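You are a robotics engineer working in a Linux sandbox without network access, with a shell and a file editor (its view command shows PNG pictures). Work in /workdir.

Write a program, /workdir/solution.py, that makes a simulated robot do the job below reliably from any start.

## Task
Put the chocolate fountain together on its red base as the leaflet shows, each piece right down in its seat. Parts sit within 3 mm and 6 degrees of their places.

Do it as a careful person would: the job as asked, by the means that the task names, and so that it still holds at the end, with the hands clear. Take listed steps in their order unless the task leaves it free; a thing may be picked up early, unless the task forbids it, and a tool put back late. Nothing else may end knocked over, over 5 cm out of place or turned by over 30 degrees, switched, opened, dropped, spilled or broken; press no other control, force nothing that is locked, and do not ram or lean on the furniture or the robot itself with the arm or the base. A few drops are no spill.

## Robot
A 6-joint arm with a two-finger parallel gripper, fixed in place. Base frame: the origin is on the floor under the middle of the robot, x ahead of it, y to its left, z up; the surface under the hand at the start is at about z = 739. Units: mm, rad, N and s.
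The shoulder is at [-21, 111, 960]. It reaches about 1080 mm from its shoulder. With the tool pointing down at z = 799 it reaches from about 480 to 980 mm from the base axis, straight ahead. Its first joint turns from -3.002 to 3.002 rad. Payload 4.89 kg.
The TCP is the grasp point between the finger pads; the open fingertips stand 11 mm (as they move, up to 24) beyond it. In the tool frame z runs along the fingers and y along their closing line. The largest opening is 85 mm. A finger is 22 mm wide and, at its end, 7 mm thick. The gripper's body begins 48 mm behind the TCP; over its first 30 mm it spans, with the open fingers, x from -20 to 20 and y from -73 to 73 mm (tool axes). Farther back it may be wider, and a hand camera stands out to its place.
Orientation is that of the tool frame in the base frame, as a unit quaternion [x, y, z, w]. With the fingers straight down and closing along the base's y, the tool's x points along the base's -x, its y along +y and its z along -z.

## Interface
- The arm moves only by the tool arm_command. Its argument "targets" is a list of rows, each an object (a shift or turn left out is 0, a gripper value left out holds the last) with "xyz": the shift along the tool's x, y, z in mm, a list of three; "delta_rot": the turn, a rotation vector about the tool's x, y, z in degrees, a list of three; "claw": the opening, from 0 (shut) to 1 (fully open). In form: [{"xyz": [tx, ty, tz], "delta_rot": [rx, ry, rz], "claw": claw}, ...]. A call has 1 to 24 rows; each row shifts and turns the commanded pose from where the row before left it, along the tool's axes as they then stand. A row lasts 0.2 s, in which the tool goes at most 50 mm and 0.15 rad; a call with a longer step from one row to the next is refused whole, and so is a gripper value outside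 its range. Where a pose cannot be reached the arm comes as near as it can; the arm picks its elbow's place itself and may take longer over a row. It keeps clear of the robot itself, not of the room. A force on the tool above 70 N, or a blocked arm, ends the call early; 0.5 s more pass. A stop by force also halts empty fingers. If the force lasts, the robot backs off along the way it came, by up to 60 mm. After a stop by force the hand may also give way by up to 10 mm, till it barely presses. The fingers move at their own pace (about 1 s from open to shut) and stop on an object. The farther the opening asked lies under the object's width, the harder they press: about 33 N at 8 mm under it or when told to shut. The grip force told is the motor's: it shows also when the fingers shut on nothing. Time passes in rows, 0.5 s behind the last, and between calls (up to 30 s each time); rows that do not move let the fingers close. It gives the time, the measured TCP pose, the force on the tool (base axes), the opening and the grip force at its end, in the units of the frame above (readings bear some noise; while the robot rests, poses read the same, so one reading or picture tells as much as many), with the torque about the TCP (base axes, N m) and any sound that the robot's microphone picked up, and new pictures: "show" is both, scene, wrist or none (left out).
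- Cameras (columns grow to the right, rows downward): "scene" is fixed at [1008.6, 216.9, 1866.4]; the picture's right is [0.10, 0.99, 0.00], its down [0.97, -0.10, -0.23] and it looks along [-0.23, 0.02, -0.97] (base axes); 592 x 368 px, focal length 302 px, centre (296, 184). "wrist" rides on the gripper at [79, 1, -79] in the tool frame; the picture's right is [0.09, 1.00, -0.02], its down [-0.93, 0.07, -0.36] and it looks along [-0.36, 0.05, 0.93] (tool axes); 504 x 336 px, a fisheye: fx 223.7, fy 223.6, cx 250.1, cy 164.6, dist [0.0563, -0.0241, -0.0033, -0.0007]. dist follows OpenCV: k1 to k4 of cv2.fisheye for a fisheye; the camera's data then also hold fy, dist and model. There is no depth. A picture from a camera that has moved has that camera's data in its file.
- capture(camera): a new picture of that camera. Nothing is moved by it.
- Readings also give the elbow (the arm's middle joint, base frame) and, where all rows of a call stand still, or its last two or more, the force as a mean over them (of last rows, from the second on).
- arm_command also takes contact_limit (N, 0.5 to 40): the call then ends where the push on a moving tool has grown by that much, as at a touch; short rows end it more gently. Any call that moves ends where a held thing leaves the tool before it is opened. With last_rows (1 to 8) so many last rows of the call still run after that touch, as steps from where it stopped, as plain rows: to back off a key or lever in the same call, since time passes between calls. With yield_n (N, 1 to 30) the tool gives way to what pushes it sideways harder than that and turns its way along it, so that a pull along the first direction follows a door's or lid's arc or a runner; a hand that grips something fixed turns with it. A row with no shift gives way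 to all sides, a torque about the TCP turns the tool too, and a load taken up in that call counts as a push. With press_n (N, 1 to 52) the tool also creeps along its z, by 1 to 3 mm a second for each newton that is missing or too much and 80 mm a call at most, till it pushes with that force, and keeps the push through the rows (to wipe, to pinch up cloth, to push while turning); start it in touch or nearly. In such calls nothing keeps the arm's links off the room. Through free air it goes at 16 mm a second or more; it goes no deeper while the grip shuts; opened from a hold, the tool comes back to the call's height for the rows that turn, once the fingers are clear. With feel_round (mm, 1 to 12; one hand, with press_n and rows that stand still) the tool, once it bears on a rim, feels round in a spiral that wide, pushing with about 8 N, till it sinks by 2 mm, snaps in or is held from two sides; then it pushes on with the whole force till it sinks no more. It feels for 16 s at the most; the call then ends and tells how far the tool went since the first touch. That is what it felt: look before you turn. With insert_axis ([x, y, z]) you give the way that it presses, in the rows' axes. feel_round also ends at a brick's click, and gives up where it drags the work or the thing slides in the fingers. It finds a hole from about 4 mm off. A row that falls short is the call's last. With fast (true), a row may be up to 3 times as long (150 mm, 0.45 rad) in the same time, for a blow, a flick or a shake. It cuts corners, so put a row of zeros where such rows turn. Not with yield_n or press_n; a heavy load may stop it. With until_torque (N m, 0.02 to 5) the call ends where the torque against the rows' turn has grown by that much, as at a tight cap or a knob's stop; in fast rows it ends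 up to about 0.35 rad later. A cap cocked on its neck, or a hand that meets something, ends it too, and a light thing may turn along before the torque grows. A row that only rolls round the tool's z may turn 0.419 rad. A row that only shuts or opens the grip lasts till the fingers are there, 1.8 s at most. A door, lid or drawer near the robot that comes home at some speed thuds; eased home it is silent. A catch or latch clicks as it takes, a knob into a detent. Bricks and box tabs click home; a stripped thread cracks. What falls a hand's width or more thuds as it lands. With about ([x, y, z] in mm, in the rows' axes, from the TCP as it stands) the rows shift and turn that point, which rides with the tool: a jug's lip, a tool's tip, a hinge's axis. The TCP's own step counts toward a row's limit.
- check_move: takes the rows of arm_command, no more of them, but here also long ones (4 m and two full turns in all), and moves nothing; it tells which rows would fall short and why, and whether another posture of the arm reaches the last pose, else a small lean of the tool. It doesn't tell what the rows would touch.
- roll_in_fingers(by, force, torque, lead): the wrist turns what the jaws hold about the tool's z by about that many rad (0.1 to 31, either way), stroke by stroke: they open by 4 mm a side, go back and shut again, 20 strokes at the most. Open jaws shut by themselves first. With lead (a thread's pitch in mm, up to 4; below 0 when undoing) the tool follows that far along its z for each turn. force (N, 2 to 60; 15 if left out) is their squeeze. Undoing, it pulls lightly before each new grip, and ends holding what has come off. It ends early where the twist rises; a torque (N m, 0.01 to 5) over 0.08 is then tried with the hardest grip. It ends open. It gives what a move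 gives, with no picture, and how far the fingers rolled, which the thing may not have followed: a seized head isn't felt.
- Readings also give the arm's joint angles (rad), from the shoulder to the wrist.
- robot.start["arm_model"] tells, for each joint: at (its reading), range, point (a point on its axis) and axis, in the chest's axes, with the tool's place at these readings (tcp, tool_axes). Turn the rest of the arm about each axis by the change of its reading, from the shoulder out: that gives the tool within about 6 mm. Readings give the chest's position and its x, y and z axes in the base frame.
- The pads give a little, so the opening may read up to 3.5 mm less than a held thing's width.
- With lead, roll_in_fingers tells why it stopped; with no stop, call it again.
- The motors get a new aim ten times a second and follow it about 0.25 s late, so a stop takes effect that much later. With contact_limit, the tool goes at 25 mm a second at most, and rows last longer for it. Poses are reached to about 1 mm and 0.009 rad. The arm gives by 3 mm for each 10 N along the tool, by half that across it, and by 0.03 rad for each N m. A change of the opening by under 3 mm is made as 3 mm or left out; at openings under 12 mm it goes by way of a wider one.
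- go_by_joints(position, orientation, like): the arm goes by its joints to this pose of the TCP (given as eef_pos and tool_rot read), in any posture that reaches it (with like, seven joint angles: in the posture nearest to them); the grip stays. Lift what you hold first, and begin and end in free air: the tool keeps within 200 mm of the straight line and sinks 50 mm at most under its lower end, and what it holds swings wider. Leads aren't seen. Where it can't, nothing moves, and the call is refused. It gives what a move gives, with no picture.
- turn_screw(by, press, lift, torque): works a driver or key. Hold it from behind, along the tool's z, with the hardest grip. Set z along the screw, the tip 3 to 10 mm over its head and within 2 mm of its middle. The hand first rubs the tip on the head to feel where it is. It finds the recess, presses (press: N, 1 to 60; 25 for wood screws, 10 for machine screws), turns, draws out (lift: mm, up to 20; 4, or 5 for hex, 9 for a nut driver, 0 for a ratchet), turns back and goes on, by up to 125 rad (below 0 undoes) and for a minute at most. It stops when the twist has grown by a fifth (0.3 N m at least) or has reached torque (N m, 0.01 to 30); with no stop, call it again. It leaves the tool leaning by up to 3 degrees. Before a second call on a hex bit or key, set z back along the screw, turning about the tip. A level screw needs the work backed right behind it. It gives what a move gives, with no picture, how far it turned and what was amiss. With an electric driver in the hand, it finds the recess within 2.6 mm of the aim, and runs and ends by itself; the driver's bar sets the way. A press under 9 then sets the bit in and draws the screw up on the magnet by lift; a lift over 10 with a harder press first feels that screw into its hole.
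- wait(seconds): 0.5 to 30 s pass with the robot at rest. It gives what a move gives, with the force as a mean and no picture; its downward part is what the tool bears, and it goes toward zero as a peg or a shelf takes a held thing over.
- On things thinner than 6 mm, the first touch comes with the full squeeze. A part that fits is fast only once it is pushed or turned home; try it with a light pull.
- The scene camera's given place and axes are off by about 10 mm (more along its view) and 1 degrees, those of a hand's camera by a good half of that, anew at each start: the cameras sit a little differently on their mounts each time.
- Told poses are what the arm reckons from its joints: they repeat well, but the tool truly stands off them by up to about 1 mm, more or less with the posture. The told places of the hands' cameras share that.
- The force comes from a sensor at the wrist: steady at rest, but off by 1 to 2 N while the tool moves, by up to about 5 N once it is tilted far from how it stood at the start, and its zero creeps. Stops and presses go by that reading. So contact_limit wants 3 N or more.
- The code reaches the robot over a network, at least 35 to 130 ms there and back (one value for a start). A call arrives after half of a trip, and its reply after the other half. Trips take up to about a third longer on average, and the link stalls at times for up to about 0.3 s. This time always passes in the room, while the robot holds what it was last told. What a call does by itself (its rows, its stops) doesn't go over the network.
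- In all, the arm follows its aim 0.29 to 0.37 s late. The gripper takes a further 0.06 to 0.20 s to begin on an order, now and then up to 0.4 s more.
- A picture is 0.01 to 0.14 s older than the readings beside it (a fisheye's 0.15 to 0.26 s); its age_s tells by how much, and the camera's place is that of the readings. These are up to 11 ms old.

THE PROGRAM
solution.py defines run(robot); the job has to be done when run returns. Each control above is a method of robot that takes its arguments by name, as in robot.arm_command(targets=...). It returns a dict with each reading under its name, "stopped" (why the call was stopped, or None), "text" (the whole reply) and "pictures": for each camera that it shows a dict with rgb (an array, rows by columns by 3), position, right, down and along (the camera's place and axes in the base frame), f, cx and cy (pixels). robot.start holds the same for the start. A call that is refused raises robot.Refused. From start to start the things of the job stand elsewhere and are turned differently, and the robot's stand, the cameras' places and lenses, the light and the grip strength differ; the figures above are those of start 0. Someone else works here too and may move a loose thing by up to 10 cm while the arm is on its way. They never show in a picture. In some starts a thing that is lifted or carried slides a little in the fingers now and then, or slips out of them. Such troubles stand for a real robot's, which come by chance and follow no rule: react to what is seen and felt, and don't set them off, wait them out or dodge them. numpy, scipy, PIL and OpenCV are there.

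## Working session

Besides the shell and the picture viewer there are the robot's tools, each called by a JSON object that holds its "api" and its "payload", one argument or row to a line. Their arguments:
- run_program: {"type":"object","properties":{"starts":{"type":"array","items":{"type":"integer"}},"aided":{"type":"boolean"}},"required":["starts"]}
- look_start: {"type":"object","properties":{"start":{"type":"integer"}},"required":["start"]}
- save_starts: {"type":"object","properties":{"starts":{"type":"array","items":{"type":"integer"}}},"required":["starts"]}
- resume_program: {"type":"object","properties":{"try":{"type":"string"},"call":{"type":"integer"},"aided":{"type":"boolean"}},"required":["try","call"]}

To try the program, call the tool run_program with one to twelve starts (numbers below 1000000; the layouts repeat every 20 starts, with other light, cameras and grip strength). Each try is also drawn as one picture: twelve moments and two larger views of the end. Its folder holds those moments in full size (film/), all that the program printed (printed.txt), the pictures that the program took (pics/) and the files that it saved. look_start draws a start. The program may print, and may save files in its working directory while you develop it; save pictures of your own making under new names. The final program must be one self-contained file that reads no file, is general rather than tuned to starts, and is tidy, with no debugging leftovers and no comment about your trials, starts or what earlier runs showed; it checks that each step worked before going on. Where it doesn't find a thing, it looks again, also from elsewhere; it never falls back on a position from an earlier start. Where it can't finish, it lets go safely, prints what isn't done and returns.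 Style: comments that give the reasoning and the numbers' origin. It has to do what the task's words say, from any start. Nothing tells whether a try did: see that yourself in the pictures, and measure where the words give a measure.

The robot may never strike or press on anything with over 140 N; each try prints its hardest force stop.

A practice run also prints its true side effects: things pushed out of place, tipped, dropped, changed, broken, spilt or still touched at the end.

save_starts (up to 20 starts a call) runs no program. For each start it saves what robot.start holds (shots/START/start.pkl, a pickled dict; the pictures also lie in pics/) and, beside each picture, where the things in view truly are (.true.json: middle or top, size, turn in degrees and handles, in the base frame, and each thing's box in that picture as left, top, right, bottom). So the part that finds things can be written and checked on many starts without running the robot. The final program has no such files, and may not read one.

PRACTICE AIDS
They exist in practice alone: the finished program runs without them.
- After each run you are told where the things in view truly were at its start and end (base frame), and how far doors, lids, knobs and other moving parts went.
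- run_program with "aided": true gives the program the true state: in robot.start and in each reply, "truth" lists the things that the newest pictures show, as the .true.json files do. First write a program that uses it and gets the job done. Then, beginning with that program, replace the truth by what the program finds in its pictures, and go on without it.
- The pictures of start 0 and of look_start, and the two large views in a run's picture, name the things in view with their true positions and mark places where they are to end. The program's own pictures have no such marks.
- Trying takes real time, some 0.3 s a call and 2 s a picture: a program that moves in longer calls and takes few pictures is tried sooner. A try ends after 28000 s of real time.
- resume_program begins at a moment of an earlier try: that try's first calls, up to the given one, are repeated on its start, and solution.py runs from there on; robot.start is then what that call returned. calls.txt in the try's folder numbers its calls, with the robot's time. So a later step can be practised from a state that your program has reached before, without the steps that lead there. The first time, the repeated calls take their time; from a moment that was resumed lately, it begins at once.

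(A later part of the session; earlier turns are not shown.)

```bash
cd /workdir && ls && wc -l src/*.py && cat src/a_base.py src/b_shapes.py
```

```text
__pycache__
dev
pics
runs
shots
solution.py
src
start0
   70 src/a_base.py
  200 src/b_shapes.py
  274 src/c_vision.py
  221 src/d_scene.py
  205 src/e_arm.py
  214 src/f_plan.py
  391 src/g_job.py
 1575 total
import collections
import functools
import itertools

import cv2
import numpy as np
from scipy import ndimage
from scipy.spatial import cKDTree
from scipy.spatial.transform import Rotation

UP = np.array([0.0, 0.0, 1.0])
TABLE_Z = 739.0  # as the task gives it; only a first guess, the cameras find the true heights
rad = np.radians


class Trouble(Exception):
    """A step did not go as planned."""


class Pose(collections.namedtuple("Pose", "tcp tool")):
    """The hand's grasp point and its axes (columns), in the base frame."""

    def shifted(self, by):
        return Pose(self.tcp + by, self.tool)


def first(pair):
    return pair[0]


def unit(v):
    v = np.asarray(v, float)
    return v / np.maximum(np.linalg.norm(v, axis=-1, keepdims=True), 1e-12)


def turn(rotvec):
    return Rotation.from_rotvec(rotvec).as_matrix()


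def heading(azimuth):
    return np.array([np.cos(azimuth), np.sin(azimuth), 0.0])


def azimuth_of(v):
    return np.arctan2(v[1], v[0])


def level_length(v):
    return np.hypot(v[..., 0], v[..., 1])


def angle_between(a, b):
    return np.arctan2(np.linalg.norm(np.cross(a, b)), a @ b)


def swing(a, b):
    """The shortest turn that takes direction a to direction b."""
    return turn(unit(np.cross(a, b)) * angle_between(a, b))


def leaning(azimuth, lean):
    """Tool axes that point down and by lean towards azimuth, the camera trailing underneath."""
    return turn(UP * azimuth) @ turn((0, np.pi - lean, 0))


def grid_points(centre, reach, step, z):
    line = np.arange(-reach, reach + 0.1, step)
    return np.stack(np.meshgrid(centre[0] + line, centre[1] + line, [z], indexing="ij"), -1)[:, :, 0]


# ------------------------------------------------------------------------------ the pieces

class Shape:
    """A solid of revolution.

    The profile (radius, height) runs anticlockwise round the section; SHARP marks the
    corners that show as circles in a picture.  tilts are the angles (degrees) at which its
    axis can come to rest, and flight is a helix (radius, lowest and highest point, turns).
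    """

    def __init__(self, colour, tilts, profile, flight=None):
        self.colour, self.tilts, self.flight = colour, tilts, flight
        self.corners = np.array([p[:2] for p in profile], float)
        self.sides = list(zip(self.corners, np.roll(self.corners, -1, axis=0)))
        self.radius, self.height = self.corners.max(axis=0)
        self.sharp = [SHARP in p[2:] for p in profile]
        skin = [self.curve(r, z, z, 1, 8.0)[0] for a, b in self.sides
                for r, z in np.linspace(a, b, int(np.linalg.norm(b - a) / 8) + 1, endpoint=False)]
        self.skin = np.vstack(skin + ([self.curve(*flight, 8.0)[0]] if flight else []))

    @staticmethod
    def curve(r, z0, z1, turns, spacing):
        sweep = 2 * np.pi * turns
        t = np.linspace(0, 1, int(np.clip(abs(sweep) * r / spacing, 8, 120)), endpoint=False)
        cos, sin = np.cos(sweep * t), np.sin(sweep * t)
        return (np.column_stack([r * cos, r * sin, z0 + (z1 - z0) * t]),
                unit(np.column_stack([-r * sweep * sin, r * sweep * cos, z1 - z0 + 0 * t])))

    def outline(self, eye, spacing):
        """Points and tangents of the sharp edges, and of the silhouette as seen from eye."""
        lines = [self.curve(*self.flight, spacing)] if self.flight else []
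        for i, ((r0, z0), (r1, z1)) in enumerate(self.sides):
            # A rounded corner shows where just one of its two faces is turned to the eye.
            ring, tangents = self.curve(r0, z0, z0, 1, spacing)
            outward = ring[:, :2] @ eye[:2] / max(r0, 1e-6) - r0
            before, after = (outward * dz > (eye[2] - z0) * dr
                             for dr, dz in ((r0, z0) - self.corners[i - 1], (r1 - r0, z1 - z0)))
            shown = (self.sharp[i] | (before != after)) & (r0 > 0)
            lines.append((ring[shown], tangents[shown]))
            if z1 - z0 < 1.5:
                continue
            # A sight line grazes a cone where the cone's normal is square to it.
            cosine = (r0 + (eye[2] - z0) * (r1 - r0) / (z1 - z0)) / max(np.hypot(*eye[:2]), 1e-6)
            if abs(cosine) > 0.98:
                continue
            n = int(np.hypot(r1 - r0, z1 - z0) / spacing) + 1
            for side in (-1, 1):
                out = heading(np.arctan2(eye[1], eye[0]) + side * np.arccos(cosine))
                along = out * (r1 - r0) + UP * (z1 - z0)
                lines.append((out * r0 + UP * z0 + np.outer(np.arange(n) + 0.5, along / n),
                              np.tile(unit(along), (n, 1))))
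        return map(np.vstack, zip(*lines))

    def hides(self, eye, points):
        """Which of the points lie behind this solid."""
        way, far = unit(eye - points), np.linalg.norm(eye - points, axis=1)[:, None]
        r0, z0 = self.corners.T
        dr, dz = (np.roll(self.corners, -1, axis=0) - self.corners).T
        dz = np.where(np.abs(dz) < 0.01, 0.01, dz)  # a flat ring is a very blunt cone
        # At distance t along a sight line each cone's radius is r + k t; the line meets the
        # cone where its own distance from the axis equals that.
        r, k = r0 + (points[:, 2:] - z0) * dr / dz, way[:, 2:] * dr / dz
        a = (way[:, :2] ** 2).sum(1)[:, None] - k * k
        b = (way[:, :2] * points[:, :2]).sum(1)[:, None] - r * k
        c = (points[:, :2] ** 2).sum(1)[:, None] - r * r
        hidden = np.zeros(len(points), bool)
        with np.errstate(invalid="ignore", divide="ignore"):
            root = np.sqrt(b * b - a * c)
            for t in ((root - b) / a, (-root - b) / a):
                share = (points[:, 2:] + t * way[:, 2:] - z0) / dz
                hidden |= ((t > 0.7) & (t < far) & (share >= 0) & (share <= 1)).any(1)
        return hidden

    def depth(self, rise):
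        """How far the lowest point lies under the middle, if the axis' z is rise."""
        r, z = self.corners.T
        return np.max(r * np.sqrt(max(1 - rise ** 2, 0)) - (z - self.height / 2) * rise)


def tier_profile(rim):
    dome = [(18.2 + (rim - 18.2) * share, z) for share, z in ((0.94, 5), (0.77, 11.5), (0.45, 17))]
    return [(10.2, 8, SHARP), (rim, 0, SHARP), *dome, (18.2, 19.9, SHARP), (18.2, 35.6, SHARP),
            (15.3, 35.6), (14.4, 34.5, SHARP), (14.4, 25.6), (10.2, 25.6, SHARP)]


# The sections were measured from calibrated close-ups of one set.  Other sets differ from it
# by one common factor, which is fitted together with the camera's mount.  The small tilts are
# those of a piece that stands on the mat's edge.
SHARP, SPIGOT = "sharp", 9.0
SHAPES = {
    "base": Shape("red", (0,), [
        (0, 0), (69.8, 0.5, SHARP), (74.8, 5), (68, 48), (64.8, 53.5), (62.2, 56, SHARP),
        (12.9, 55.8, SHARP), (12.6, 65.4, SHARP), (3.6, 65.4), (3.6, 79), (2.6, 80.4, SHARP), (0, 80.4)]),
    "basin": Shape("grey", (0, 5), [
        (14.7, 0, SHARP), (66, 0), (70.7, 3.1, SHARP), (89.7, 37.6, SHARP), (84.8, 37.1, SHARP),
        (69.5, 5.5, SHARP), (19.1, 2.6, SHARP), (19.1, 26.1, SHARP), (15.3, 26.1), (14.4, 25, SHARP)]),
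    "auger": Shape("grey", (0, 90), [
        (0, 0), (9, 0, SHARP), (9, 16.8, SHARP), (4.5, 16.8), (4.5, 164.3, SHARP), (0, 164.3)],
        flight=(9, 19, 157, 7.02)),
    "column piece": Shape("brown", (0, 10, 90, 180), [
        (10.2, 0, SHARP), (13.6, 0.2, SHARP), (13.8, 8.8), (18.0, 8.8, SHARP), (18.1, 40.9, SHARP),
        (15.3, 40.9), (14.4, 39.9, SHARP), (14.4, 31.2, SHARP), (10.2, 31.2, SHARP)]),
    "large tier": Shape("grey", (0, 10), tier_profile(60.3)),
    "medium tier": Shape("grey", (0, 10, 131), tier_profile(48.7)),
    "small tier": Shape("grey", (0, 10, 118), tier_profile(36.8)),
    "crown": Shape("brown", (0, 10, 67, 180), [
        (10.2, 0, SHARP), (13.6, 0.1, SHARP), (13.7, 8.6), (17.9, 8.6, SHARP), (17.9, 19.9, SHARP),
        (25.2, 28.5, SHARP), (23.3, 29.5, SHARP), (16, 21.1), (10.2, 21.1, SHARP)]),
}

# The leaflet's steps, after the base as step 0: the piece, the step whose piece it goes into,
# and the height of its foot on that piece's profile when it is right down.
STEPS = [
    ("base", None, None),
    ("basin", 0, 56.3),
    ("auger", 1, 9.2),
    ("column piece", 1, 17.3),
    ("large tier", 3, 24.0),
    ("column piece", 4, 26.8),
    ("medium tier", 5, 24.0),
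    ("column piece", 6, 26.8),
    ("small tier", 7, 24.0),
    ("crown", 8, 27.0),
]


class Rig:
    """What is calibrated once in a run: the error of the hand camera's told pose (a turn and
    a shift in its own axes) and the size of this set of pieces."""

    def __init__(self):
        self.reset()

    def reset(self):
        self.mount, self.scale = np.zeros(6), 1.0


class Part:
    """A piece at a pose: its middle, and its axes with z from foot to top."""

    def __init__(self, kind, rig, middle, axes=np.eye(3)):
        self.kind, self.shape, self.rig = kind, SHAPES[kind], rig
        self.middle, self.axes = np.array(middle, float), axes
        self.views = []  # the pictures that have shown it at this pose

    def posed(self, middle, axes):
        return Part(self.kind, self.rig, middle, axes)

    def in_hand(self, pose):
        """The same part, given in the tool frame of a hand at pose."""
        return self.posed((self.middle - pose.tcp) @ pose.tool, pose.tool.T @ self.axes)

    def carried_to(self, pose):
        """The reverse of in_hand."""
        return self.posed(pose.tcp + pose.tool @ self.middle, pose.tool @ self.axes)

    def flipped(self):
        """The part end for end: turned about its middle, and about that of its length without the spigot."""
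        return [self.posed(self.middle + self.axis * shift, self.axes * (1, -1, -1)) for shift in (0, SPIGOT)]

    @property
    def axis(self):
        return self.axes[:, 2]

    @property
    def tilt(self):
        return angle_between(self.axis, UP)

    def to_world(self, points):
        return self.middle + self.rig.scale * (points - UP * self.shape.height / 2) @ self.axes.T

    def to_own(self, points):
        return (points - self.middle) @ self.axes / self.rig.scale + UP * self.shape.height / 2

    def at(self, height):
        """The point of the axis at this height of the profile."""
        return self.to_world(UP * height)

    def skin(self):
        return self.to_world(self.shape.skin)


def overlap(a, b):
    """Whether two parts claim the same matter; ones that merely touch share a sixth of it at most."""
    small, large = sorted((a.skin(), b.skin()), key=len)
    return np.mean(cKDTree(large).query(small)[0] < 6) > 0.3


def seat_on(stack):
    """The next piece, as it is to sit on this stack."""
    kind, carrier, height = STEPS[len(stack)]
    rig = stack[0].rig
    return Part(kind, rig, stack[carrier].at(height) + UP * rig.scale * SHAPES[kind].height / 2)


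def headroom(stack):
    """How far above its seat the next piece's foot passes the top of all that stands."""
    return max(part.at(part.shape.height)[2] for part in stack) - seat_on(stack).at(0)[2]
```

```bash
cd /workdir && cat src/c_vision.py
```

```text
# ---------------------------------------------------------------------------------- seeing

# The support (see below) that a new find needs, that a known piece needs to count as unmoved,
# and under which even a half-hidden piece is surely gone.
FOUND, STILL_THERE, GONE = 0.45, 0.35, 0.15


def finger_reach(opening):
    """How far the fingertips stand beyond the TCP: they swing forward as they close."""
    return np.interp(opening, (0, 36, 60, 85), (24, 23, 19.5, 11))


def chroma(rgb):
    """Log ratios of red and of blue to green, which shadows leave alone, and the brightness."""
    smooth = cv2.GaussianBlur(rgb.astype(np.float32), (0, 0), 0.8)
    red, green, blue = np.moveaxis(np.log(smooth + 8), -1, 0)  # + 8 calms the noise in the dark
    return np.dstack([red - green, blue - green, smooth.mean(-1)])


def lookup(image, pixels):
    x, y = np.moveaxis(np.rint(pixels).astype(int), -1, 0)
    return image[np.clip(y, 0, image.shape[0] - 1), np.clip(x, 0, image.shape[1] - 1)]


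class View:
    """A picture of the hand camera, with the hand's state and the parts that may hide others."""

    def __init__(self, picture, pose, opening, rig, parts=()):
        self.data, self.pose, self.opening, self.rig, self.parts = picture, pose, opening, rig, parts
        self.rgb = picture["rgb"].astype(np.float32)
        u, _, v = np.linalg.svd(np.column_stack([picture[k] for k in ("right", "down", "along")]))
        self.told_axes = u @ v
        # Edge directions as doubled angles: an outline that lies on edges scores 1, one on
        # plain or cluttered ground 0.  Slopes under 5 grey levels a pixel count as grain, in
        # the shade those under 2.
        smooth = cv2.GaussianBlur(self.rgb, (0, 0), 0.8)
        (dy, dx), grain = np.gradient(smooth, axis=(0, 1)), np.interp(smooth.mean(-1), (20, 80), (2, 5))
        self.edges = ((dx + 1j * dy) ** 2).sum(-1) / ((dx * dx + dy * dy).sum(-1) + grain ** 2)

    @property
    def eye(self):
        return self.data["position"] + self.told_axes @ self.rig.mount[3:]

    @property
    def axes(self):
        return self.told_axes @ turn(self.rig.mount[:3])

    def project(self, points):
        d = self.data
        v = (points - self.eye) @ self.axes
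        r = np.maximum(np.hypot(v[..., 0], v[..., 1]), 1e-9)
        t = np.minimum(np.arctan2(r, v[..., 2]), 1.4)  # beyond this the lens formula folds back
        k = t * np.polyval([*d["dist"][::-1], 1], t * t) / r
        return np.stack([d["cx"] + d["f"] * k * v[..., 0], d["cy"] + d["fy"] * k * v[..., 1]], -1)

    def is_lit(self, x, y):
        """Which pixels lie well inside the picture and the fisheye's circle."""
        height, width = self.rgb.shape[:2]
        return ((x > 4) & (x < width - 5) & (y > 4) & (y < height - 5)
                & (np.hypot(x - self.data["cx"], y - self.data["cy"]) < 0.47 * width))

    def shows(self, points):
        """Which points lie in the picture and not behind a finger."""
        seen = self.is_lit(*np.moveaxis(self.project(points), -1, 0))
        eye, way = (self.eye - self.pose.tcp) @ self.pose.tool, (points - self.eye) @ self.pose.tool
        half, tip = self.opening / 2, finger_reach(self.opening)
        pad = ((-13, half - 1.5, tip - 42), (13, half + 15, tip + 2))
        links = ((-22, min(half - 6, 14), -80), (22, 75, tip - 35))
        for box, side in itertools.product((pad, links), (-1, 1)):
            t = (np.multiply(box, (1, side, 1)) - eye) / (way[..., None, :] + 1e-12)
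            enter, leave = t.min(-2).max(-1), t.max(-2).min(-1)
            seen &= ~((enter < leave) & (enter < 1) & (leave > 0))
        return seen

    def outline(self, part):
        """The part's visible edge points 2.5 px apart, their pixels and their normals."""
        eye = part.to_own(self.eye)
        spacing = 2.5 * np.linalg.norm(self.eye - part.middle) / self.data["f"]
        own, tangents = part.shape.outline(eye, spacing)
        points = part.to_world(own)
        keep = ~part.shape.hides(eye, own) & self.shows(points)
        sight = unit(part.middle - self.eye)
        for other in self.parts:
            reach = sum(np.hypot(p.shape.radius, p.shape.height / 2) for p in (part, other))
            itself = other.kind == part.kind and np.linalg.norm(other.middle - part.middle) < 30
            if not itself and np.linalg.norm(np.cross(other.middle - self.eye, sight)) < reach:
                keep &= ~other.shape.hides(other.to_own(self.eye), other.to_own(points))
        points = points[keep]
        pixels = self.project(points)
        along = unit(self.project(points + 0.1 * tangents[keep] @ part.axes.T) - pixels)
        normals = along[:, ::-1] * (1, -1)
        # Edges under 2 px apart blur into one, and the outer one has the more contrast.
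        outward = normals * np.sign(((pixels - self.project(part.middle)) * normals).sum(1))[:, None]
        pairs = cKDTree(pixels).query_pairs(2.2, output_type="ndarray")
        i, j = np.vstack([pairs, pairs[:, ::-1]]).T
        inner = i[((pixels[j] - pixels[i]) * outward[i]).sum(1) > 0.1]
        return [np.delete(values, inner, axis=0) for values in (points, pixels, normals)]

    def agreement(self, pixels, normals):
        """How well the picture's edges run along an outline, point by point (-1 to 1)."""
        return (lookup(self.edges, pixels) * (normals @ (1, -1j)) ** 2).real

    def best_shift(self, pixels, normals, reach):
        """The shift within reach (px) that lays a whole outline best on the edges."""
        shifts = grid_points((0, 0), reach, 1, 0)[..., :2].reshape(-1, 2)
        return shifts[self.agreement(pixels + shifts[:, None], normals).sum(1).argmax()]

    def edge_offsets(self, pixels, normals, reach):
        """How far along each normal the best colour edge lies, and how clear it is (0 to 1)."""
        steps = np.arange(-reach - 1.5, reach + 1.6, 0.5)
        line = pixels[:, None] + steps[:, None] * normals[:, None]
        aside = (normals[:, ::-1] * (1, -1))[:, None]
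        colours = sum(cv2.remap(self.rgb, (line + k * aside).astype(np.float32), None, cv2.INTER_LINEAR,
                                borderMode=cv2.BORDER_REPLICATE) for k in (-1, 0, 1)) / 3
        colours = ndimage.gaussian_filter1d(colours, 1.0, axis=1, mode="nearest")
        slope = np.linalg.norm(colours[:, 2:] - colours[:, :-2], axis=2)
        before, here, after = slope[:, :-2], slope[:, 1:-1], slope[:, 2:]
        peak = (here > before) & (here >= after)
        at = steps[2:-2] + 0.25 * (after - before) / np.maximum(2 * here - before - after, 1e-6)
        clear = peak * here ** 2 / (here ** 2 + 8.0 ** 2)
        best = np.arange(len(line)), np.argmax(clear * np.exp(-(steps[2:-2] / reach) ** 2), axis=1)
        return np.where(peak, at, 0)[best], clear[best]

    def colours(self):
        """Masks of the colours that matter, for pictures from well above the table.

        Light and colour cast vary, so colours are judged against the black gripper, which is
        the darkest thing in the picture's lower half, and against the table's wood.  The masks
        are loose: they only propose places for the edges to confirm.
        """
        y, x = np.indices(self.rgb.shape[:2])
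        lower = cv2.blur(self.rgb, (5, 5))[self.is_lit(x, y) & (y > self.data["cy"])]
        black = lower[lower.sum(1) <= np.percentile(lower.sum(1), 20)].mean(0) + 1
        tint = chroma(self.rgb * black.mean() / black)
        red, blue, light = np.moveaxis(tint, -1, 0)
        ground = grid_points(self.eye[:2], 400, 10, TABLE_Z).reshape(-1, 3)
        ground = lookup(tint, self.project(ground[self.shows(ground) & (level_length(ground) > 450)]))
        warm = ground[(ground[:, 0] - ground[:, 1] > 0.12) & (ground[:, 0] < 0.45)]
        wood = np.median(warm, axis=0) if len(warm) > 20 else (0.15, -0.3, 170)
        # In red against green the mat reads about -0.4, grey 0, brown 0.2 and the base 0.8.
        teal = red < -0.16
        bare = (np.hypot(red - wood[0], (blue - wood[1]) / 1.5) < 0.1) & (light > 0.65 * wood[2])
        grey = ~teal & ~bare & (red < 0.16) & (blue > -0.22) & (light > 0.2 * wood[2])
        # The auger is under 25 px wide, and has more blue in it than wood, mat or steel.
        ridge = ndimage.white_tophat(cv2.blur(self.rgb[..., 2], (3, 3)), 25) > 0.15 * wood[2]
        return {"teal": teal, "grey": grey, "white": grey & ridge & (light > 0.7 * wood[2]),
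                "red": (red > 0.45) & (light > 0.25 * wood[2]),
                "brown": (light < 0.5 * wood[2]) & (red > -0.08) & (red - blue > 0.6 * light / wood[2] - 0.17)}

    def has(self, colour, points):
        return lookup(self.colours[colour], self.project(points))


def colour_share(views, colour, points, screens=()):
    """For each point, the share of the views showing it in which it has that colour; screens
    are parts that may hide it."""
    hits, looks = 0, 0
    for view in views:
        seen = view.shows(points)
        for part in screens:
            near = seen & (level_length(points - part.middle) < 3 * part.shape.radius)
            seen[near] = ~part.shape.hides(part.to_own(view.eye), part.to_own(points[near]))
        hits, looks = hits + (seen & view.has(colour, points)), looks + seen
    return hits / np.maximum(looks, 2)  # one view alone says nothing of depth


def support(part, views):
    """How well the pictures bear out a pose: near 0 for a wrong one, 0.5 and up for a right one."""
    votes = np.concatenate([view.agreement(*view.outline(part)[1:]) for view in views])
    # A handful of points proves nothing, hence the 10.  The auger's flight hides part of
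    # the outline that its section predicts.
    return votes.sum() / (len(votes) + 10) * (1.1 if part.shape.flight else 1)


def fit(parts, views, reaches=(4, 3, 2, 2, 1.5, 1.5), slack=5.0, sway=0.2, roam=0, calibrate=False):
    """Moves the parts, and with calibrate the rig too, till their outlines lie on the edges.

    This is Gauss-Newton with edges sought within reaches (px) of each outline, which as a whole
    may be off by roam (px); slack (mm) and sway (rad) say how far the given poses are trusted.
    """
    rig = views[0].rig
    # The task gives the mount's error as some 0.6 degrees and 6 mm; sizes vary by some percent.
    spread = np.r_[np.repeat((0.015, 6, 0.05), (3, 3, 1)) * (1 if calibrate else 1e-6),
                   np.tile(np.r_[slack * np.ones(3), sway, sway, 0.5], len(parts))]
    moved = np.r_[rig.mount, rig.scale - 1.02, np.zeros(6 * len(parts))] * calibrate
    for reach in reaches:
        matrix, pull = np.diag(spread ** -2.0), -moved / spread ** 2
        for view, (i, part) in itertools.product(views, enumerate(parts)):
            points, pixels, normals = view.outline(part)
            if len(points) < 8:
                continue
            shift = view.best_shift(pixels, normals, roam)
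            offsets, clear = view.edge_offsets(pixels + shift, normals, reach)
            weights = 2 * clear / (1 + (3 * offsets / reach) ** 2)  # a clear edge is good to 0.7 px
            slope = np.column_stack([((view.project(points + 0.01 * d) - pixels) * normals).sum(1) / 0.01
                                     for d in np.eye(3)])
            arms = points - part.middle
            jacobian = np.column_stack([np.cross(slope, points - view.eye) @ view.axes, -slope @ view.told_axes,
                                        (slope * arms).sum(1) / rig.scale, slope, np.cross(arms, slope) @ part.axes])
            index = np.r_[:7, 7 + 6 * i:13 + 6 * i]
            matrix[np.ix_(index, index)] += jacobian.T @ (jacobian * weights[:, None])
            pull[index] += jacobian.T @ (weights * (offsets + normals @ shift))
        step = spread * np.linalg.solve(matrix * np.outer(spread, spread), pull * spread)
        moved += step
        if calibrate:
            rig.mount, rig.scale = rig.mount + step[:6], rig.scale + step[6]
        for part, change in zip(parts, step[7:].reshape(-1, 6)):
            part.middle, part.axes = part.middle + change[:3], part.axes @ turn(change[3:])


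def slide(part, views, across, up):
    """The best shift of a part within across and up (mm), as (support, shifted part)."""
    pixel = min(np.linalg.norm(view.eye - part.middle) / view.data["f"] for view in views)
    xy, z = (np.linspace(-r, r, 2 * int(r / pixel / 1.3) + 1) * (r > 1.3 * pixel) for r in (across, up))
    shifts = np.stack(np.meshgrid(xy, xy, z), -1).reshape(-1, 3)
    votes, count = -1e-3 * np.linalg.norm(shifts, axis=1), 10  # of shifts that look alike, the least
    for view in views:
        _, pixels, normals = view.outline(part)
        thin = len(pixels) // 150 + 1
        # Over a short way the outline only shifts in the picture, and many shifts look alike.
        moves = np.rint(view.project(part.middle + shifts) - view.project(part.middle)) @ (1, 1j)
        moves, which = np.unique(moves, return_inverse=True)
        moved = pixels[::thin] + np.column_stack([moves.real, moves.imag])[:, None]
        votes += thin * view.agreement(moved, normals[::thin]).sum(1)[which]
        count += len(pixels)
    return votes.max() / count, part.posed(part.middle + shifts[votes.argmax()], part.axes)


def best_pose(guesses, views, across, up, keep=3):
    """Slides each guess to its best place, fits the most promising, and gives (support, part)."""
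    slid = sorted((slide(guess, views, across, up) for guess in guesses), key=first)[-keep:]
    found = []
    for _, part in slid + [slide(guesses[0], views, 0, 0)]:
        fit([part], views)
        found.append((support(part, views), part))
    return max(found, key=first)


def is_hidden(part, views):
    """Whether the pictures show too little of the part's place to judge by."""
    return sum(len(view.outline(part)[0]) for view in views) < 25


def is_there(part, views, least=STILL_THERE):
    """False if the pictures show that the part is gone."""
    if is_hidden(part, views): return True  #DBG
    score, now = best_pose([part], views, 5, 0)  #DBG
    if score < 0.5: log("   there?", part, score, len(views), now.middle - part.middle)  #DBG
    return is_hidden(part, views) or best_pose([part], views, 5, 0)[0] > least


def track(part, view):
    """Refines a resting part's pose with one more picture; False if that contradicts the others."""
    views = nearest(part.views + [view], part.middle, 7) or [view]
    _, now = best_pose([part], views, 4, 4)
    log("  seen", now, support(now, [view]))  #DBG
    if not is_hidden(now, [view]) and support(now, [view]) < STILL_THERE:
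        return False
    part.middle, part.axes, part.views = now.middle, now.axes, views
    return True


def tipped(tilts):
    """Axes tipped by each of the tilts (degrees), in directions close enough for fit to bridge."""
    return [turn(heading(a) * rad(tilt)) for tilt in tilts
            for a in rad(np.arange(0, 360, 360 if tilt % 180 == 0 else 60 if tilt < 20 else 22.5))]


def nearest(views, point, count):
    return sorted((view for view in views if view.shows(point)),
                  key=lambda view: np.linalg.norm(view.eye - point))[:count]
```

```bash
cd /workdir && cat src/d_scene.py src/e_arm.py
```

```text
# ------------------------------------------------------------------------------- the table

MAT_THICKNESS, MAT_HALF = 11.0, (131, 412)  # measured like the pieces, and scaled with them
LEAFLET_HALF, LEAFLET_LEAN = (148.5, 210), rad(60)  # an A3 sheet on an easel


def blobs(share, grid, radius):
    """The spots where a disc stands out from its surround, the clearest first."""
    step = grid[1, 0, 0] - grid[0, 0, 0]
    distance = level_length(grid_points((0, 0), (radius + 25) // step * step, step, 0))
    disc, ring = distance <= radius, np.abs(distance - radius - 17) < 8
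    score = cv2.filter2D(share.astype(float), -1, disc / disc.sum() - ring / ring.sum())
    peaks = (score == ndimage.maximum_filter(score, int(2 * max(radius, 18) / step))) & (score > 0.15)
    return list(grid[peaks][np.argsort(-score[peaks])])


def streaks(views, grid, free, length):
    """Yields middle and direction of the white rods over the grid's free cells, the clearest first."""
    step = np.array([1, 1, 2]) * (grid[1, 0, 0] - grid[0, 0, 0])
    share = np.dstack([colour_share(views, "white", grid + UP * z) for z in np.arange(0, length, step[2])])
    ridge = (share - ndimage.uniform_filter(share, (9, 9, 1))) * free[..., None]
    cells = np.column_stack(np.unravel_index(np.argsort(-ridge, axis=None)[:1500], ridge.shape))
    ways = np.array([turn(heading(a) * tilt) @ UP for tilt in rad(range(0, 91, 6))
                     for a in np.arange(0, 2 * np.pi, rad(6) / max(np.sin(tilt), 0.01))])
    score = np.mean([ndimage.map_coordinates(ridge, (cells[:, None] + t * ways / step).T, order=1, cval=-1).T
                     for t in np.linspace(-0.47, 0.47, 14) * length], 0)
    while score.max() > 0.2:
        cell, way = np.unravel_index(score.argmax(), score.shape)
        yield grid[0, 0] + cells[cell] * step, ways[way]
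        score[np.linalg.norm((cells - cells[cell]) * step, axis=1) < 18] = 0


def base_hints(picture):
    """Where the fixed camera sees a red disc of the base's size; good to some 30 mm."""
    grid = grid_points((750, 0), 700, 10, TABLE_Z + 60)
    v = (grid - picture["position"]) @ np.column_stack([picture[k] for k in ("right", "down", "along")])
    pixels = (picture["cx"], picture["cy"]) + picture["f"] * v[..., :2] / v[..., 2:]
    red = lookup(chroma(picture["rgb"])[..., 0], pixels)
    return blobs(np.clip((red - np.median(red) - 0.25) / 0.3, 0, 1), grid, 70)[:3]


def rectangle(half_x, half_y, step):
    x, y = (np.linspace(-half, half, int(2 * half / step) + 2) for half in (half_x, half_y))
    return np.stack(np.meshgrid(x, y, [0.0]), -1).reshape(-1, 3)


def find_sheet(views, colour, middle, axes, half, sway):
    """Middle and axes of a plain rectangle within 200 mm and sway (rad) of a guess.

    It is sought from coarse to fine, by the length of border that has the colour just inside
    and not just outside.
    """
    border = rectangle(*half, 40)
    outward = np.trunc(border / (*half, 1) * 1.001)
    border, outward = border[outward.any(1)], outward[outward.any(1)]
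    for step, reach, sway in ((25, 200, sway), (12, 24, sway / 4), (5, 10, sway / 12), (2.5, 7.5, sway / 24)):
        places = grid_points(middle, reach, step, middle[2]).reshape(-1, 1, 3)
        best = []
        for turned in (turn(UP * a) @ axes for a in np.linspace(-sway, sway, 7)):
            inner, outer = (places + (border + k * step * outward) @ turned.T for k in (-1, 1))
            length = sum(view.shows(inner) & view.has(colour, inner) & view.shows(outer) & ~view.has(colour, outer)
                         for view in views).sum(1)
            best.append((length.max(), places[length.argmax(), 0], turned))
        _, middle, axes = max(best, key=first)
    return middle, axes


class Scene:
    """Where the things are, as far as the pictures have shown."""

    def __init__(self):
        self.rig = Rig()
        self.stack = []  # the base and what is seated on it
        self.loose = []
        self.overview = []  # the latest pictures of the whole table
        self.leaflet = self.shirt = np.zeros((0, 3))  # as clouds of points

    @property
    def parts(self):
        return self.stack + self.loose

    @property
    def foot(self):
        """The middle of the base's underside, which stands on the mat."""
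        return self.stack[0].at(0)

    def missing(self):
        return collections.Counter(map(first, STEPS)) - collections.Counter(part.kind for part in self.parts)

    def obstacles(self, parts):
        return cKDTree(np.vstack([self.leaflet, self.shirt] + [part.skin() for part in parts]))

    def find_base(self, views, hint):
        """Finds the base near hint and fits the rig to it; False if more than one picture disagrees."""
        self.rig.reset()
        self.stack, self.loose = [], []
        grid = grid_points(hint, 300, 5, TABLE_Z + 55)
        for spot in blobs(colour_share(views, "red", grid), grid, 70)[:1]:
            base = Part("base", self.rig, spot)
            base.views = views = nearest(views, spot, len(views))
            if len(views) > 2:
                # With the mount's error still in, an outline is off by up to some 25 px.
                fit([base], views, (8, 6, 4, 4), slack=20, sway=0.01, roam=35, calibrate=True)
                fit([base], views, slack=20, sway=0.01, calibrate=True)
                if sum(support(base, [view]) < FOUND for view in views) < 2:
                    self.stack = [base]
        return bool(self.stack)

    def find_fixtures(self, views):
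        """Maps what stands between the robot and the mat: the leaflet and a teal shirt."""
        table_z = self.foot[2] - MAT_THICKNESS
        half = np.multiply(MAT_HALF, self.rig.scale)
        mat, axes = find_sheet(views, "teal", self.foot, np.eye(3), half, rad(24))
        grid = grid_points(mat, 600, 15, table_z + 20)
        behind = (grid - mat) @ axes[:, 0] < -half[0] - 25
        shirt = grid[ndimage.binary_opening((colour_share(views, "teal", grid) > 0.7) & behind)]
        self.shirt = np.vstack([shirt + UP * z for z in (0, 25, 50, 75, 100)])
        guess = mat + axes @ (-250, 325, LEAFLET_HALF[0] * np.sin(LEAFLET_LEAN) - MAT_THICKNESS)
        middle, axes = find_sheet(views, "grey", guess, axes @ turn((0, LEAFLET_LEAN, 0)), LEAFLET_HALF, rad(12))
        self.leaflet = middle + rectangle(*np.add(LEAFLET_HALF, 3), 10) @ axes.T  # its place is good to 3 mm

    def is_threaded(self, part):
        """Whether the part is on the fountain's axis, between the next seat and the auger's top."""
        off = part.at(0) - seat_on(self.stack).at(0)
        return level_length(off) < 8 and -6 < off[2] < headroom(self.stack) and part.tilt < rad(25)

    def is_on_auger(self, part, depth=0):
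        """Whether the part's foot is more than depth under the top of the standing auger."""
        return (len(self.stack) > 2 and self.is_threaded(part)
                and part.at(0)[2] < self.stack[2].at(SHAPES["auger"].height)[2] - depth)

    def guesses(self, kind, count, views, effort):
        """For each of the likeliest free spots, the rough poses that a piece may have there.

        Effort 0 and 1 look for pieces that rest on the table; 2 for ones that have fallen on
        another piece or into the basin, and lie anyhow.
        """
        shape = SHAPES[kind]
        views = [view for view in views if view.eye[2] > self.foot[2] + 200]
        grid = grid_points(self.foot, 650, 5, self.foot[2] - MAT_THICKNESS / 2)  # on the mat or beside it
        spins = [turn(UP * a) for a in rad(range(0, 360, 60))]  # these matter for the auger's flight
        if shape.flight and effort:
            # The leaflet, and the floor beyond the mat's ends, are white as well.
            free = (cKDTree(self.leaflet[:, :2]).query(grid[..., :2])[0] > 30) & (level_length(grid - self.foot) < 480)
            rods = streaks(views, grid, free, shape.height)
            return [[Part(kind, self.rig, middle, swing(UP, way) @ end @ spin) for end in tipped((0, 180)) for spin in spins]
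                    for middle, way in itertools.islice(rods, count)]
        postures = spins if shape.flight else tipped(shape.tilts if effort < 2 else range(0, 181, 20))
        known = [part for part in self.loose if effort < 2 or part.shape.colour == shape.colour]
        taken = cKDTree(self.obstacles(self.stack[:1] + known).data[:, :2])
        share = np.mean([colour_share(views, shape.colour, grid + UP * z, self.stack[1:2])
                         for z in np.arange(20, shape.height, 40)], 0)
        spots = [spot + UP * 15 * (effort == 2) for spot in blobs(share, grid, shape.radius)
                 if taken.query(spot[:2])[0] > 5 and 400 < level_length(spot) < 1200][:count]
        if effort == 2:
            spots += [basin.at(18) + 55 * heading(a) for basin in self.stack[1:2] for a in rad(range(0, 360, 45))]
        return [[Part(kind, self.rig, spot + UP * shape.depth(axes[2, 2]), axes) for axes in postures] for spot in spots]

    def search(self, views, efforts=2):
        """Adds the missing pieces that these pictures show; at each spot the best match wins."""
        found = [(support(part, nearest(views, part.middle, 5) or views), part) for part in self.loose]
        for effort, (spare, across, up) in enumerate(((2, 14, 7), (6, 14, 7), (3, 25, 22))[:efforts]):
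            wanted = self.missing()
            # A poor match may be another piece, so its spot stays open to the search.
            self.loose = [part for score, part in found if part in self.loose and score > 0.6]
            for kind, count in wanted.items():
                spots = self.guesses(kind, count + spare, views, effort)
                if kind == STEPS[len(self.stack)][0]:
                    seat = seat_on(self.stack)
                    spots.append([seat.posed(seat.middle + UP * z, seat.axes)
                                  for z in np.arange(0, headroom(self.stack), 10)])
                near = [(guesses, nearest(views, guesses[0].middle, 5)) for guesses in spots]
                fits = [best_pose(guesses, views, across, up, keep=3 + effort) for guesses, views in near if views]
                for score, part in fits: log("cand", part, score, effort)  #DBG
                found += [(score, part) for score, part in fits if score > FOUND]
            self.loose = []
            for _, part in sorted(found, key=first, reverse=True):
                if self.missing()[part.kind] and not any(
                        overlap(part, other) for other in (self.loose if self.is_threaded(part) else self.parts)):
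                    part.views = part.views or nearest(views, part.middle, 5)
                    self.loose.append(part)
            for view in views:
                view.parts = self.parts

    def follow_fountain(self, views, reach=0):
        """Shifts the stack to where the pictures show it, within reach and 15 mm more."""
        widest = max(self.stack[:2], key=lambda part: sum(len(view.outline(part)[0]) for view in views))
        spots = grid_points(widest.middle, reach, 30, widest.middle[2]).reshape(-1, 3)
        _, now = max((slide(widest.posed(spot, widest.axes), views, 15, 0) for spot in spots), key=first)
        fit([now], views, slack=(5, 5, 0.01), sway=1e-4)  # it can only have slid along the mat
        log("  fountain", widest.kind, support(now, views), now.middle - widest.middle)  #DBG
        if support(now, views) < STILL_THERE:
            return False
        if level_length(now.middle - widest.middle) > 1.5:  # pictures differ among themselves by up to that
            for part in self.stack:
                part.middle, part.views = part.middle + now.middle - widest.middle, list(views)
        return True

    def update(self, views):
        """Brings all poses up to date with new pictures of the whole table."""
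        self.loose = [part for part in self.loose if is_there(part, nearest(views, part.middle, 3))]
        # The top piece holds those under it.  It can hardly leave, so it only counts as gone if it
        # turns up elsewhere.
        top = self.stack[-1]
        doubtful = len(self.stack) > 2 and not is_there(top, nearest(views, top.middle, 3)) and self.stack.pop()
        self.search(views)
        if doubtful:
            self.loose = [part for part in self.loose if part.kind != doubtful.kind or not self.is_threaded(part)]
            self.stack += [doubtful][:self.missing()[doubtful.kind]]

    def free_spots(self, radius, obstacles, near):
        """Places on the bare mat with room for a piece of that radius, the roomy and near ones first."""
        grid = grid_points(self.foot, 500, 10, self.foot[2])
        mat = 10 * ndimage.distance_transform_edt(colour_share(self.overview, "teal", grid) > 0.5)
        clear = cKDTree(obstacles.data[:, :2]).query(grid[..., :2])[0]
        # The mat only has to carry the piece; other things should also leave 40 mm for the fingers.
        grid, room = grid[::4, ::4], np.minimum(mat, clear - 40)[::4, ::4] - radius
        cost = 0.1 * level_length(grid - near) - np.minimum(room, 50)
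        return grid[room > 10][np.argsort(cost[room > 10])]


# --------------------------------------------------------------------------------- the arm

# The arm's lengths, from robot.start["arm_model"].
SHOULDER = np.array([60.0, 0.0, 960.0])
UPPER_ARM, UPPER_ASIDE, FOREARM, WRIST_ASIDE, WRIST_LINK, HAND_LENGTH = 425, 138, 392, 134, 100, 242
# Upper arm, elbow, forearm and the three wrist housings, rounded up.
LINK_RADII = np.repeat((62, 64, 58, 55, 55, 55), 20)
ROOMY = 60  # clearances beyond this are not told apart


def wrist_frame(tcp, forward):
    """The wrist's centre, the elbow's axis, and the tool's x if the last joint stood at zero."""
    centre = tcp - HAND_LENGTH * forward
    out = centre - SHOULDER
    hinge = heading(azimuth_of(out) + np.arccos(min(WRIST_ASIDE / level_length(out), 1)))
    return centre, hinge, unit(np.cross(hinge, forward))


def roll_of(pose):
    x, y, _ = wrist_frame(pose.tcp, pose.tool[:, 2])[2] @ pose.tool
    return np.arctan2(-y, x)


def arm_points(pose):
    """Points along the middle of the links, elbow up, or None if the pose is out of reach."""
    forward = pose.tool[:, 2]
    centre, hinge, back = wrist_frame(pose.tcp, forward)
    wrist = centre + WRIST_LINK * back
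    end = wrist - WRIST_ASIDE * hinge
    span, along = np.linalg.norm(end - SHOULDER), unit(end - SHOULDER)
    # Stay off the straight elbow, the last joint's stops (3.05 rad) and the straight wrist.
    if not 220 < span < UPPER_ARM + FOREARM - 12 or abs(roll_of(pose)) > 2.9 or abs(hinge @ forward) > 0.85:
        return None
    bend = np.arccos((UPPER_ARM ** 2 + span ** 2 - FOREARM ** 2) / (2 * UPPER_ARM * span))
    elbow = SHOULDER + UPPER_ARM * (np.cos(bend) * along + np.sin(bend) * np.cross(along, hinge))
    # The joints' housings stand out a little beyond the links' ends.
    links = [(SHOULDER + UPPER_ASIDE * hinge, elbow + UPPER_ASIDE * hinge), (elbow + (UPPER_ASIDE + 30) * hinge, elbow),
             (elbow, end), (end - 15 * hinge, wrist), (wrist + 20 * back, centre),
             (centre - 20 * forward, centre + 90 * forward)]
    return np.vstack([np.linspace(a, b, 20) for a, b in links])


def hand_boxes(opening, camera):
    """The hand's +y half as boxes (low and high corner) in the tool frame."""
    half, tip = opening / 2, finger_reach(opening)
    x, y, z = camera
    return np.array([
        ((-11, half, tip - 38), (11, half + 12, tip)),  # pad
        ((-14, half, tip - 55), (14, half + 25, tip - 38)),  # finger
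        ((-20, 14, -80), (20, 73, tip - 55)),  # links
        ((-20, 0, -80), (20, 40, -48)),  # palm
        ((-37, 0, -150), (37, 45, -78)),  # body
        ((-54, 0, -115), (-32, 16, -77)),  # connector
        ((x - 13, 0, z - 30), (x + 18, abs(y) + 15, z + 2)),  # camera
        ((37, 0, z - 35), (x, 16, z - 10)),  # its bracket
    ])


def path(start, goal, step):
    """Poses from start (left out) to goal, at most step mm and 0.003 step rad apart.

    The last joint's angle is interpolated, so the hand never turns through that joint's stop.
    """
    rolls = roll_of(start), roll_of(goal)
    for count in range(int(np.linalg.norm(goal.tcp - start.tcp) / step) + 1, 400, 2):
        poses = [start]
        for t in np.arange(1, count + 1) / count:
            tcp = start.tcp + t * (goal.tcp - start.tcp)
            z = unit(start.tool[:, 2] + t * (goal.tool[:, 2] - start.tool[:, 2]))
            x = turn(z * np.interp(t, (0, 1), rolls)) @ wrist_frame(tcp, z)[2]
            poses.append(Pose(tcp, np.column_stack([x, np.cross(z, x), z])))
            if np.trace(poses[-2].tool.T @ poses[-1].tool) < 1 + 2 * np.cos(0.003 * step):
                break
        else:
            return poses[1:]
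    raise Trouble("the wrist cannot make that turn")


def raised(pose, height):
    """The pose lifted to a height, and drawn in towards the shoulder as far as reach demands."""
    pose = pose.shifted(UP * max(height - pose.tcp[2], 0))
    inward = -heading(azimuth_of(pose.tcp))
    options = (pose.shifted(inward * d) for d in range(0, 300, 20))
    return next((p for p in options if arm_points(p.shifted(-10 * inward)) is not None), pose)


class Arm:
    """Moves the robot, always planning from the measured pose, and knows what the hand holds."""

    def __init__(self, robot, scene):
        self.robot, self.scene, self.reading = robot, scene, robot.start
        self.camera = (robot.start["pictures"]["wrist"]["position"] - self.pose.tcp) @ self.pose.tool
        self.held = None  # a Part in the tool frame

    @property
    def pose(self):
        return Pose(np.array(self.reading["eef_pos"], float), Rotation.from_quat(self.reading["tool_rot"]).as_matrix())

    @property
    def opening(self):
        return self.reading["grip_width"]

    @property
    def load(self):
        """The held piece in the base frame, or None."""
        return self.held and self.held.carried_to(self.pose)

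    @property
    def push(self):
        """The upward force on the hand."""
        return self.reading["ft_force"][2]

    def clearance(self, pose, opening, obstacles, held=None):
        """The gap (mm) that arm, hand and held piece leave at a pose; below 0 if out of reach."""
        links, boxes = arm_points(pose), hand_boxes(opening, self.camera)
        # Only the fingers may come down to the mat.
        lowest = pose.tcp[2] + (boxes[2:] * pose.tool[2])[..., ::2].min(1).sum(1).min()
        if links is None or (self.scene.stack and lowest < self.scene.foot[2] + 5):
            return -1
        gap = np.min(np.minimum(obstacles.query(links, distance_upper_bound=ROOMY + 70)[0],
                                links[:, 2] - TABLE_Z) - LINK_RADII)
        near = (obstacles.data[obstacles.query_ball_point(pose.tcp - 65 * pose.tool[:, 2], 120 + ROOMY)]
                - pose.tcp) @ pose.tool
        near[:, 1] = np.abs(near[:, 1])
        for low, high in boxes:
            gap = np.linalg.norm(near - np.clip(near, low, high), axis=1).min(initial=gap)
        if held:
            skin = held.carried_to(pose).skin()
            gap = min(gap, obstacles.query(skin, distance_upper_bound=ROOMY)[0].min(),
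                      skin[:, 2].min() - self.scene.foot[2])
        return min(gap, ROOMY)

    def note(self, reading):
        self.reading = reading
        if reading.get("sound"): log("  sound", reading["sound"])  #DBG
        # Over the fountain, fingers that have lost a piece close on the 18 mm of the auger.
        if self.held and self.opening < (5 if self.held.shape.flight else 24):
            kind, self.held = self.held.kind, None
            log("  SLIP at", self.pose, self.opening, reading["stopped"])  #DBG
            raise Trouble(f"the {kind} slipped out of the fingers")

    def follow(self, poses, **limits):
        """Runs one row for each pose, and tells whether the hand got through unhindered."""
        for start in range(0, len(poses), 24):  # a call takes 24 rows
            chain = [self.pose] + poses[start:start + 24]
            rows = [{"xyz": ((b.tcp - a.tcp) @ a.tool).tolist(),
                     "delta_rot": Rotation.from_matrix(a.tool.T @ b.tool).as_rotvec(degrees=True).tolist()}
                    for a, b in zip(chain, chain[1:])]
            self.note(self.robot.arm_command(targets=rows, **limits))
            if self.reading["stopped"] or np.linalg.norm(self.pose.tcp - chain[-1].tcp) > 15:
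                log("  stopped:", str(self.reading["stopped"])[11:50], self.pose, "short", chain[-1].tcp - self.pose.tcp, "F", self.reading["ft_force"])  #DBG
                if "left the tool" in str(self.reading["stopped"]):
                    self.note(self.robot.wait(seconds=1))  # by then fingers that are empty have shut
                return False
        return True

    def creep(self, goal, step=5.0, force=5.0):
        """Goes straight and slowly, and tells whether it got there without a touch.

        The force reading is off by up to 2 N in motion, so 5 N is the lightest sure touch.
        """
        return self.follow(path(self.pose, goal, step), contact_limit=float(np.clip(force, 5, 40)))

    def route(self, goal, room):
        """The corners of the lowest way to goal that leaves this room, or else of the roomiest."""
        obstacles = self.scene.obstacles(self.scene.parts)
        start, best = self.pose, (-np.inf, None)
        # Wherever the arm is, it may leave; but it will not go where there is no room at all.
        ends = [(p.tcp, max(self.clearance(p, self.opening, obstacles, self.held), least))
                for p, least in ((start, -1), (goal, 4))]
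        for height in [0, *np.arange(min(start.tcp[2], goal.tcp[2]) + 35, 1250, 35)]:
            stops = [start] + [raised(p, height) for p in (start, goal) if p.tcp[2] < height] + [goal]
            spare = np.inf
            for pose in (p for a, b in zip(stops, stops[1:]) for p in path(a, b, 25)):
                # Near its ends a way cannot be roomier than they are.
                wanted = min(room, *(gap - 3 + 0.1 * np.linalg.norm(pose.tcp - tcp) for tcp, gap in ends))
                gap = self.clearance(pose, self.opening, obstacles, self.held)
                spare = min(spare, gap / wanted if wanted > 0.5 else spare)
                if spare <= best[0]:
                    break
            best = max(best, (spare, stops), key=first)
            if spare >= 1:
                break
        if best[0] < 0.5:
            raise Trouble("there is no clear way for the arm")
        return best[1]

    def travel(self, goal):
        # Pieces are carried gently; the faster empty hand cuts corners, and needs more room.
        step, room = (15, 25) if self.held else (40, 40)
        stops = self.route(goal, room)
        if not self.follow([p for a, b in zip(stops, stops[1:]) for p in path(a, b, step)]):
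            raise Trouble("the arm was stopped on its way")

    def set_opening(self, width):
        self.note(self.robot.arm_command(targets=[{"claw": min(width / 85, 1)}]))

    def look(self):
        self.note(self.robot.wait(seconds=0.5))  # pictures lag the readings by up to 0.26 s
        parts = self.scene.parts + ([self.load] if self.held else [])
        picture = self.robot.capture(camera="wrist")["pictures"]["wrist"]
        dump(View(picture, self.pose, self.opening, self.scene.rig, parts))  #DBG
        return View(picture, self.pose, self.opening, self.scene.rig, parts)
```

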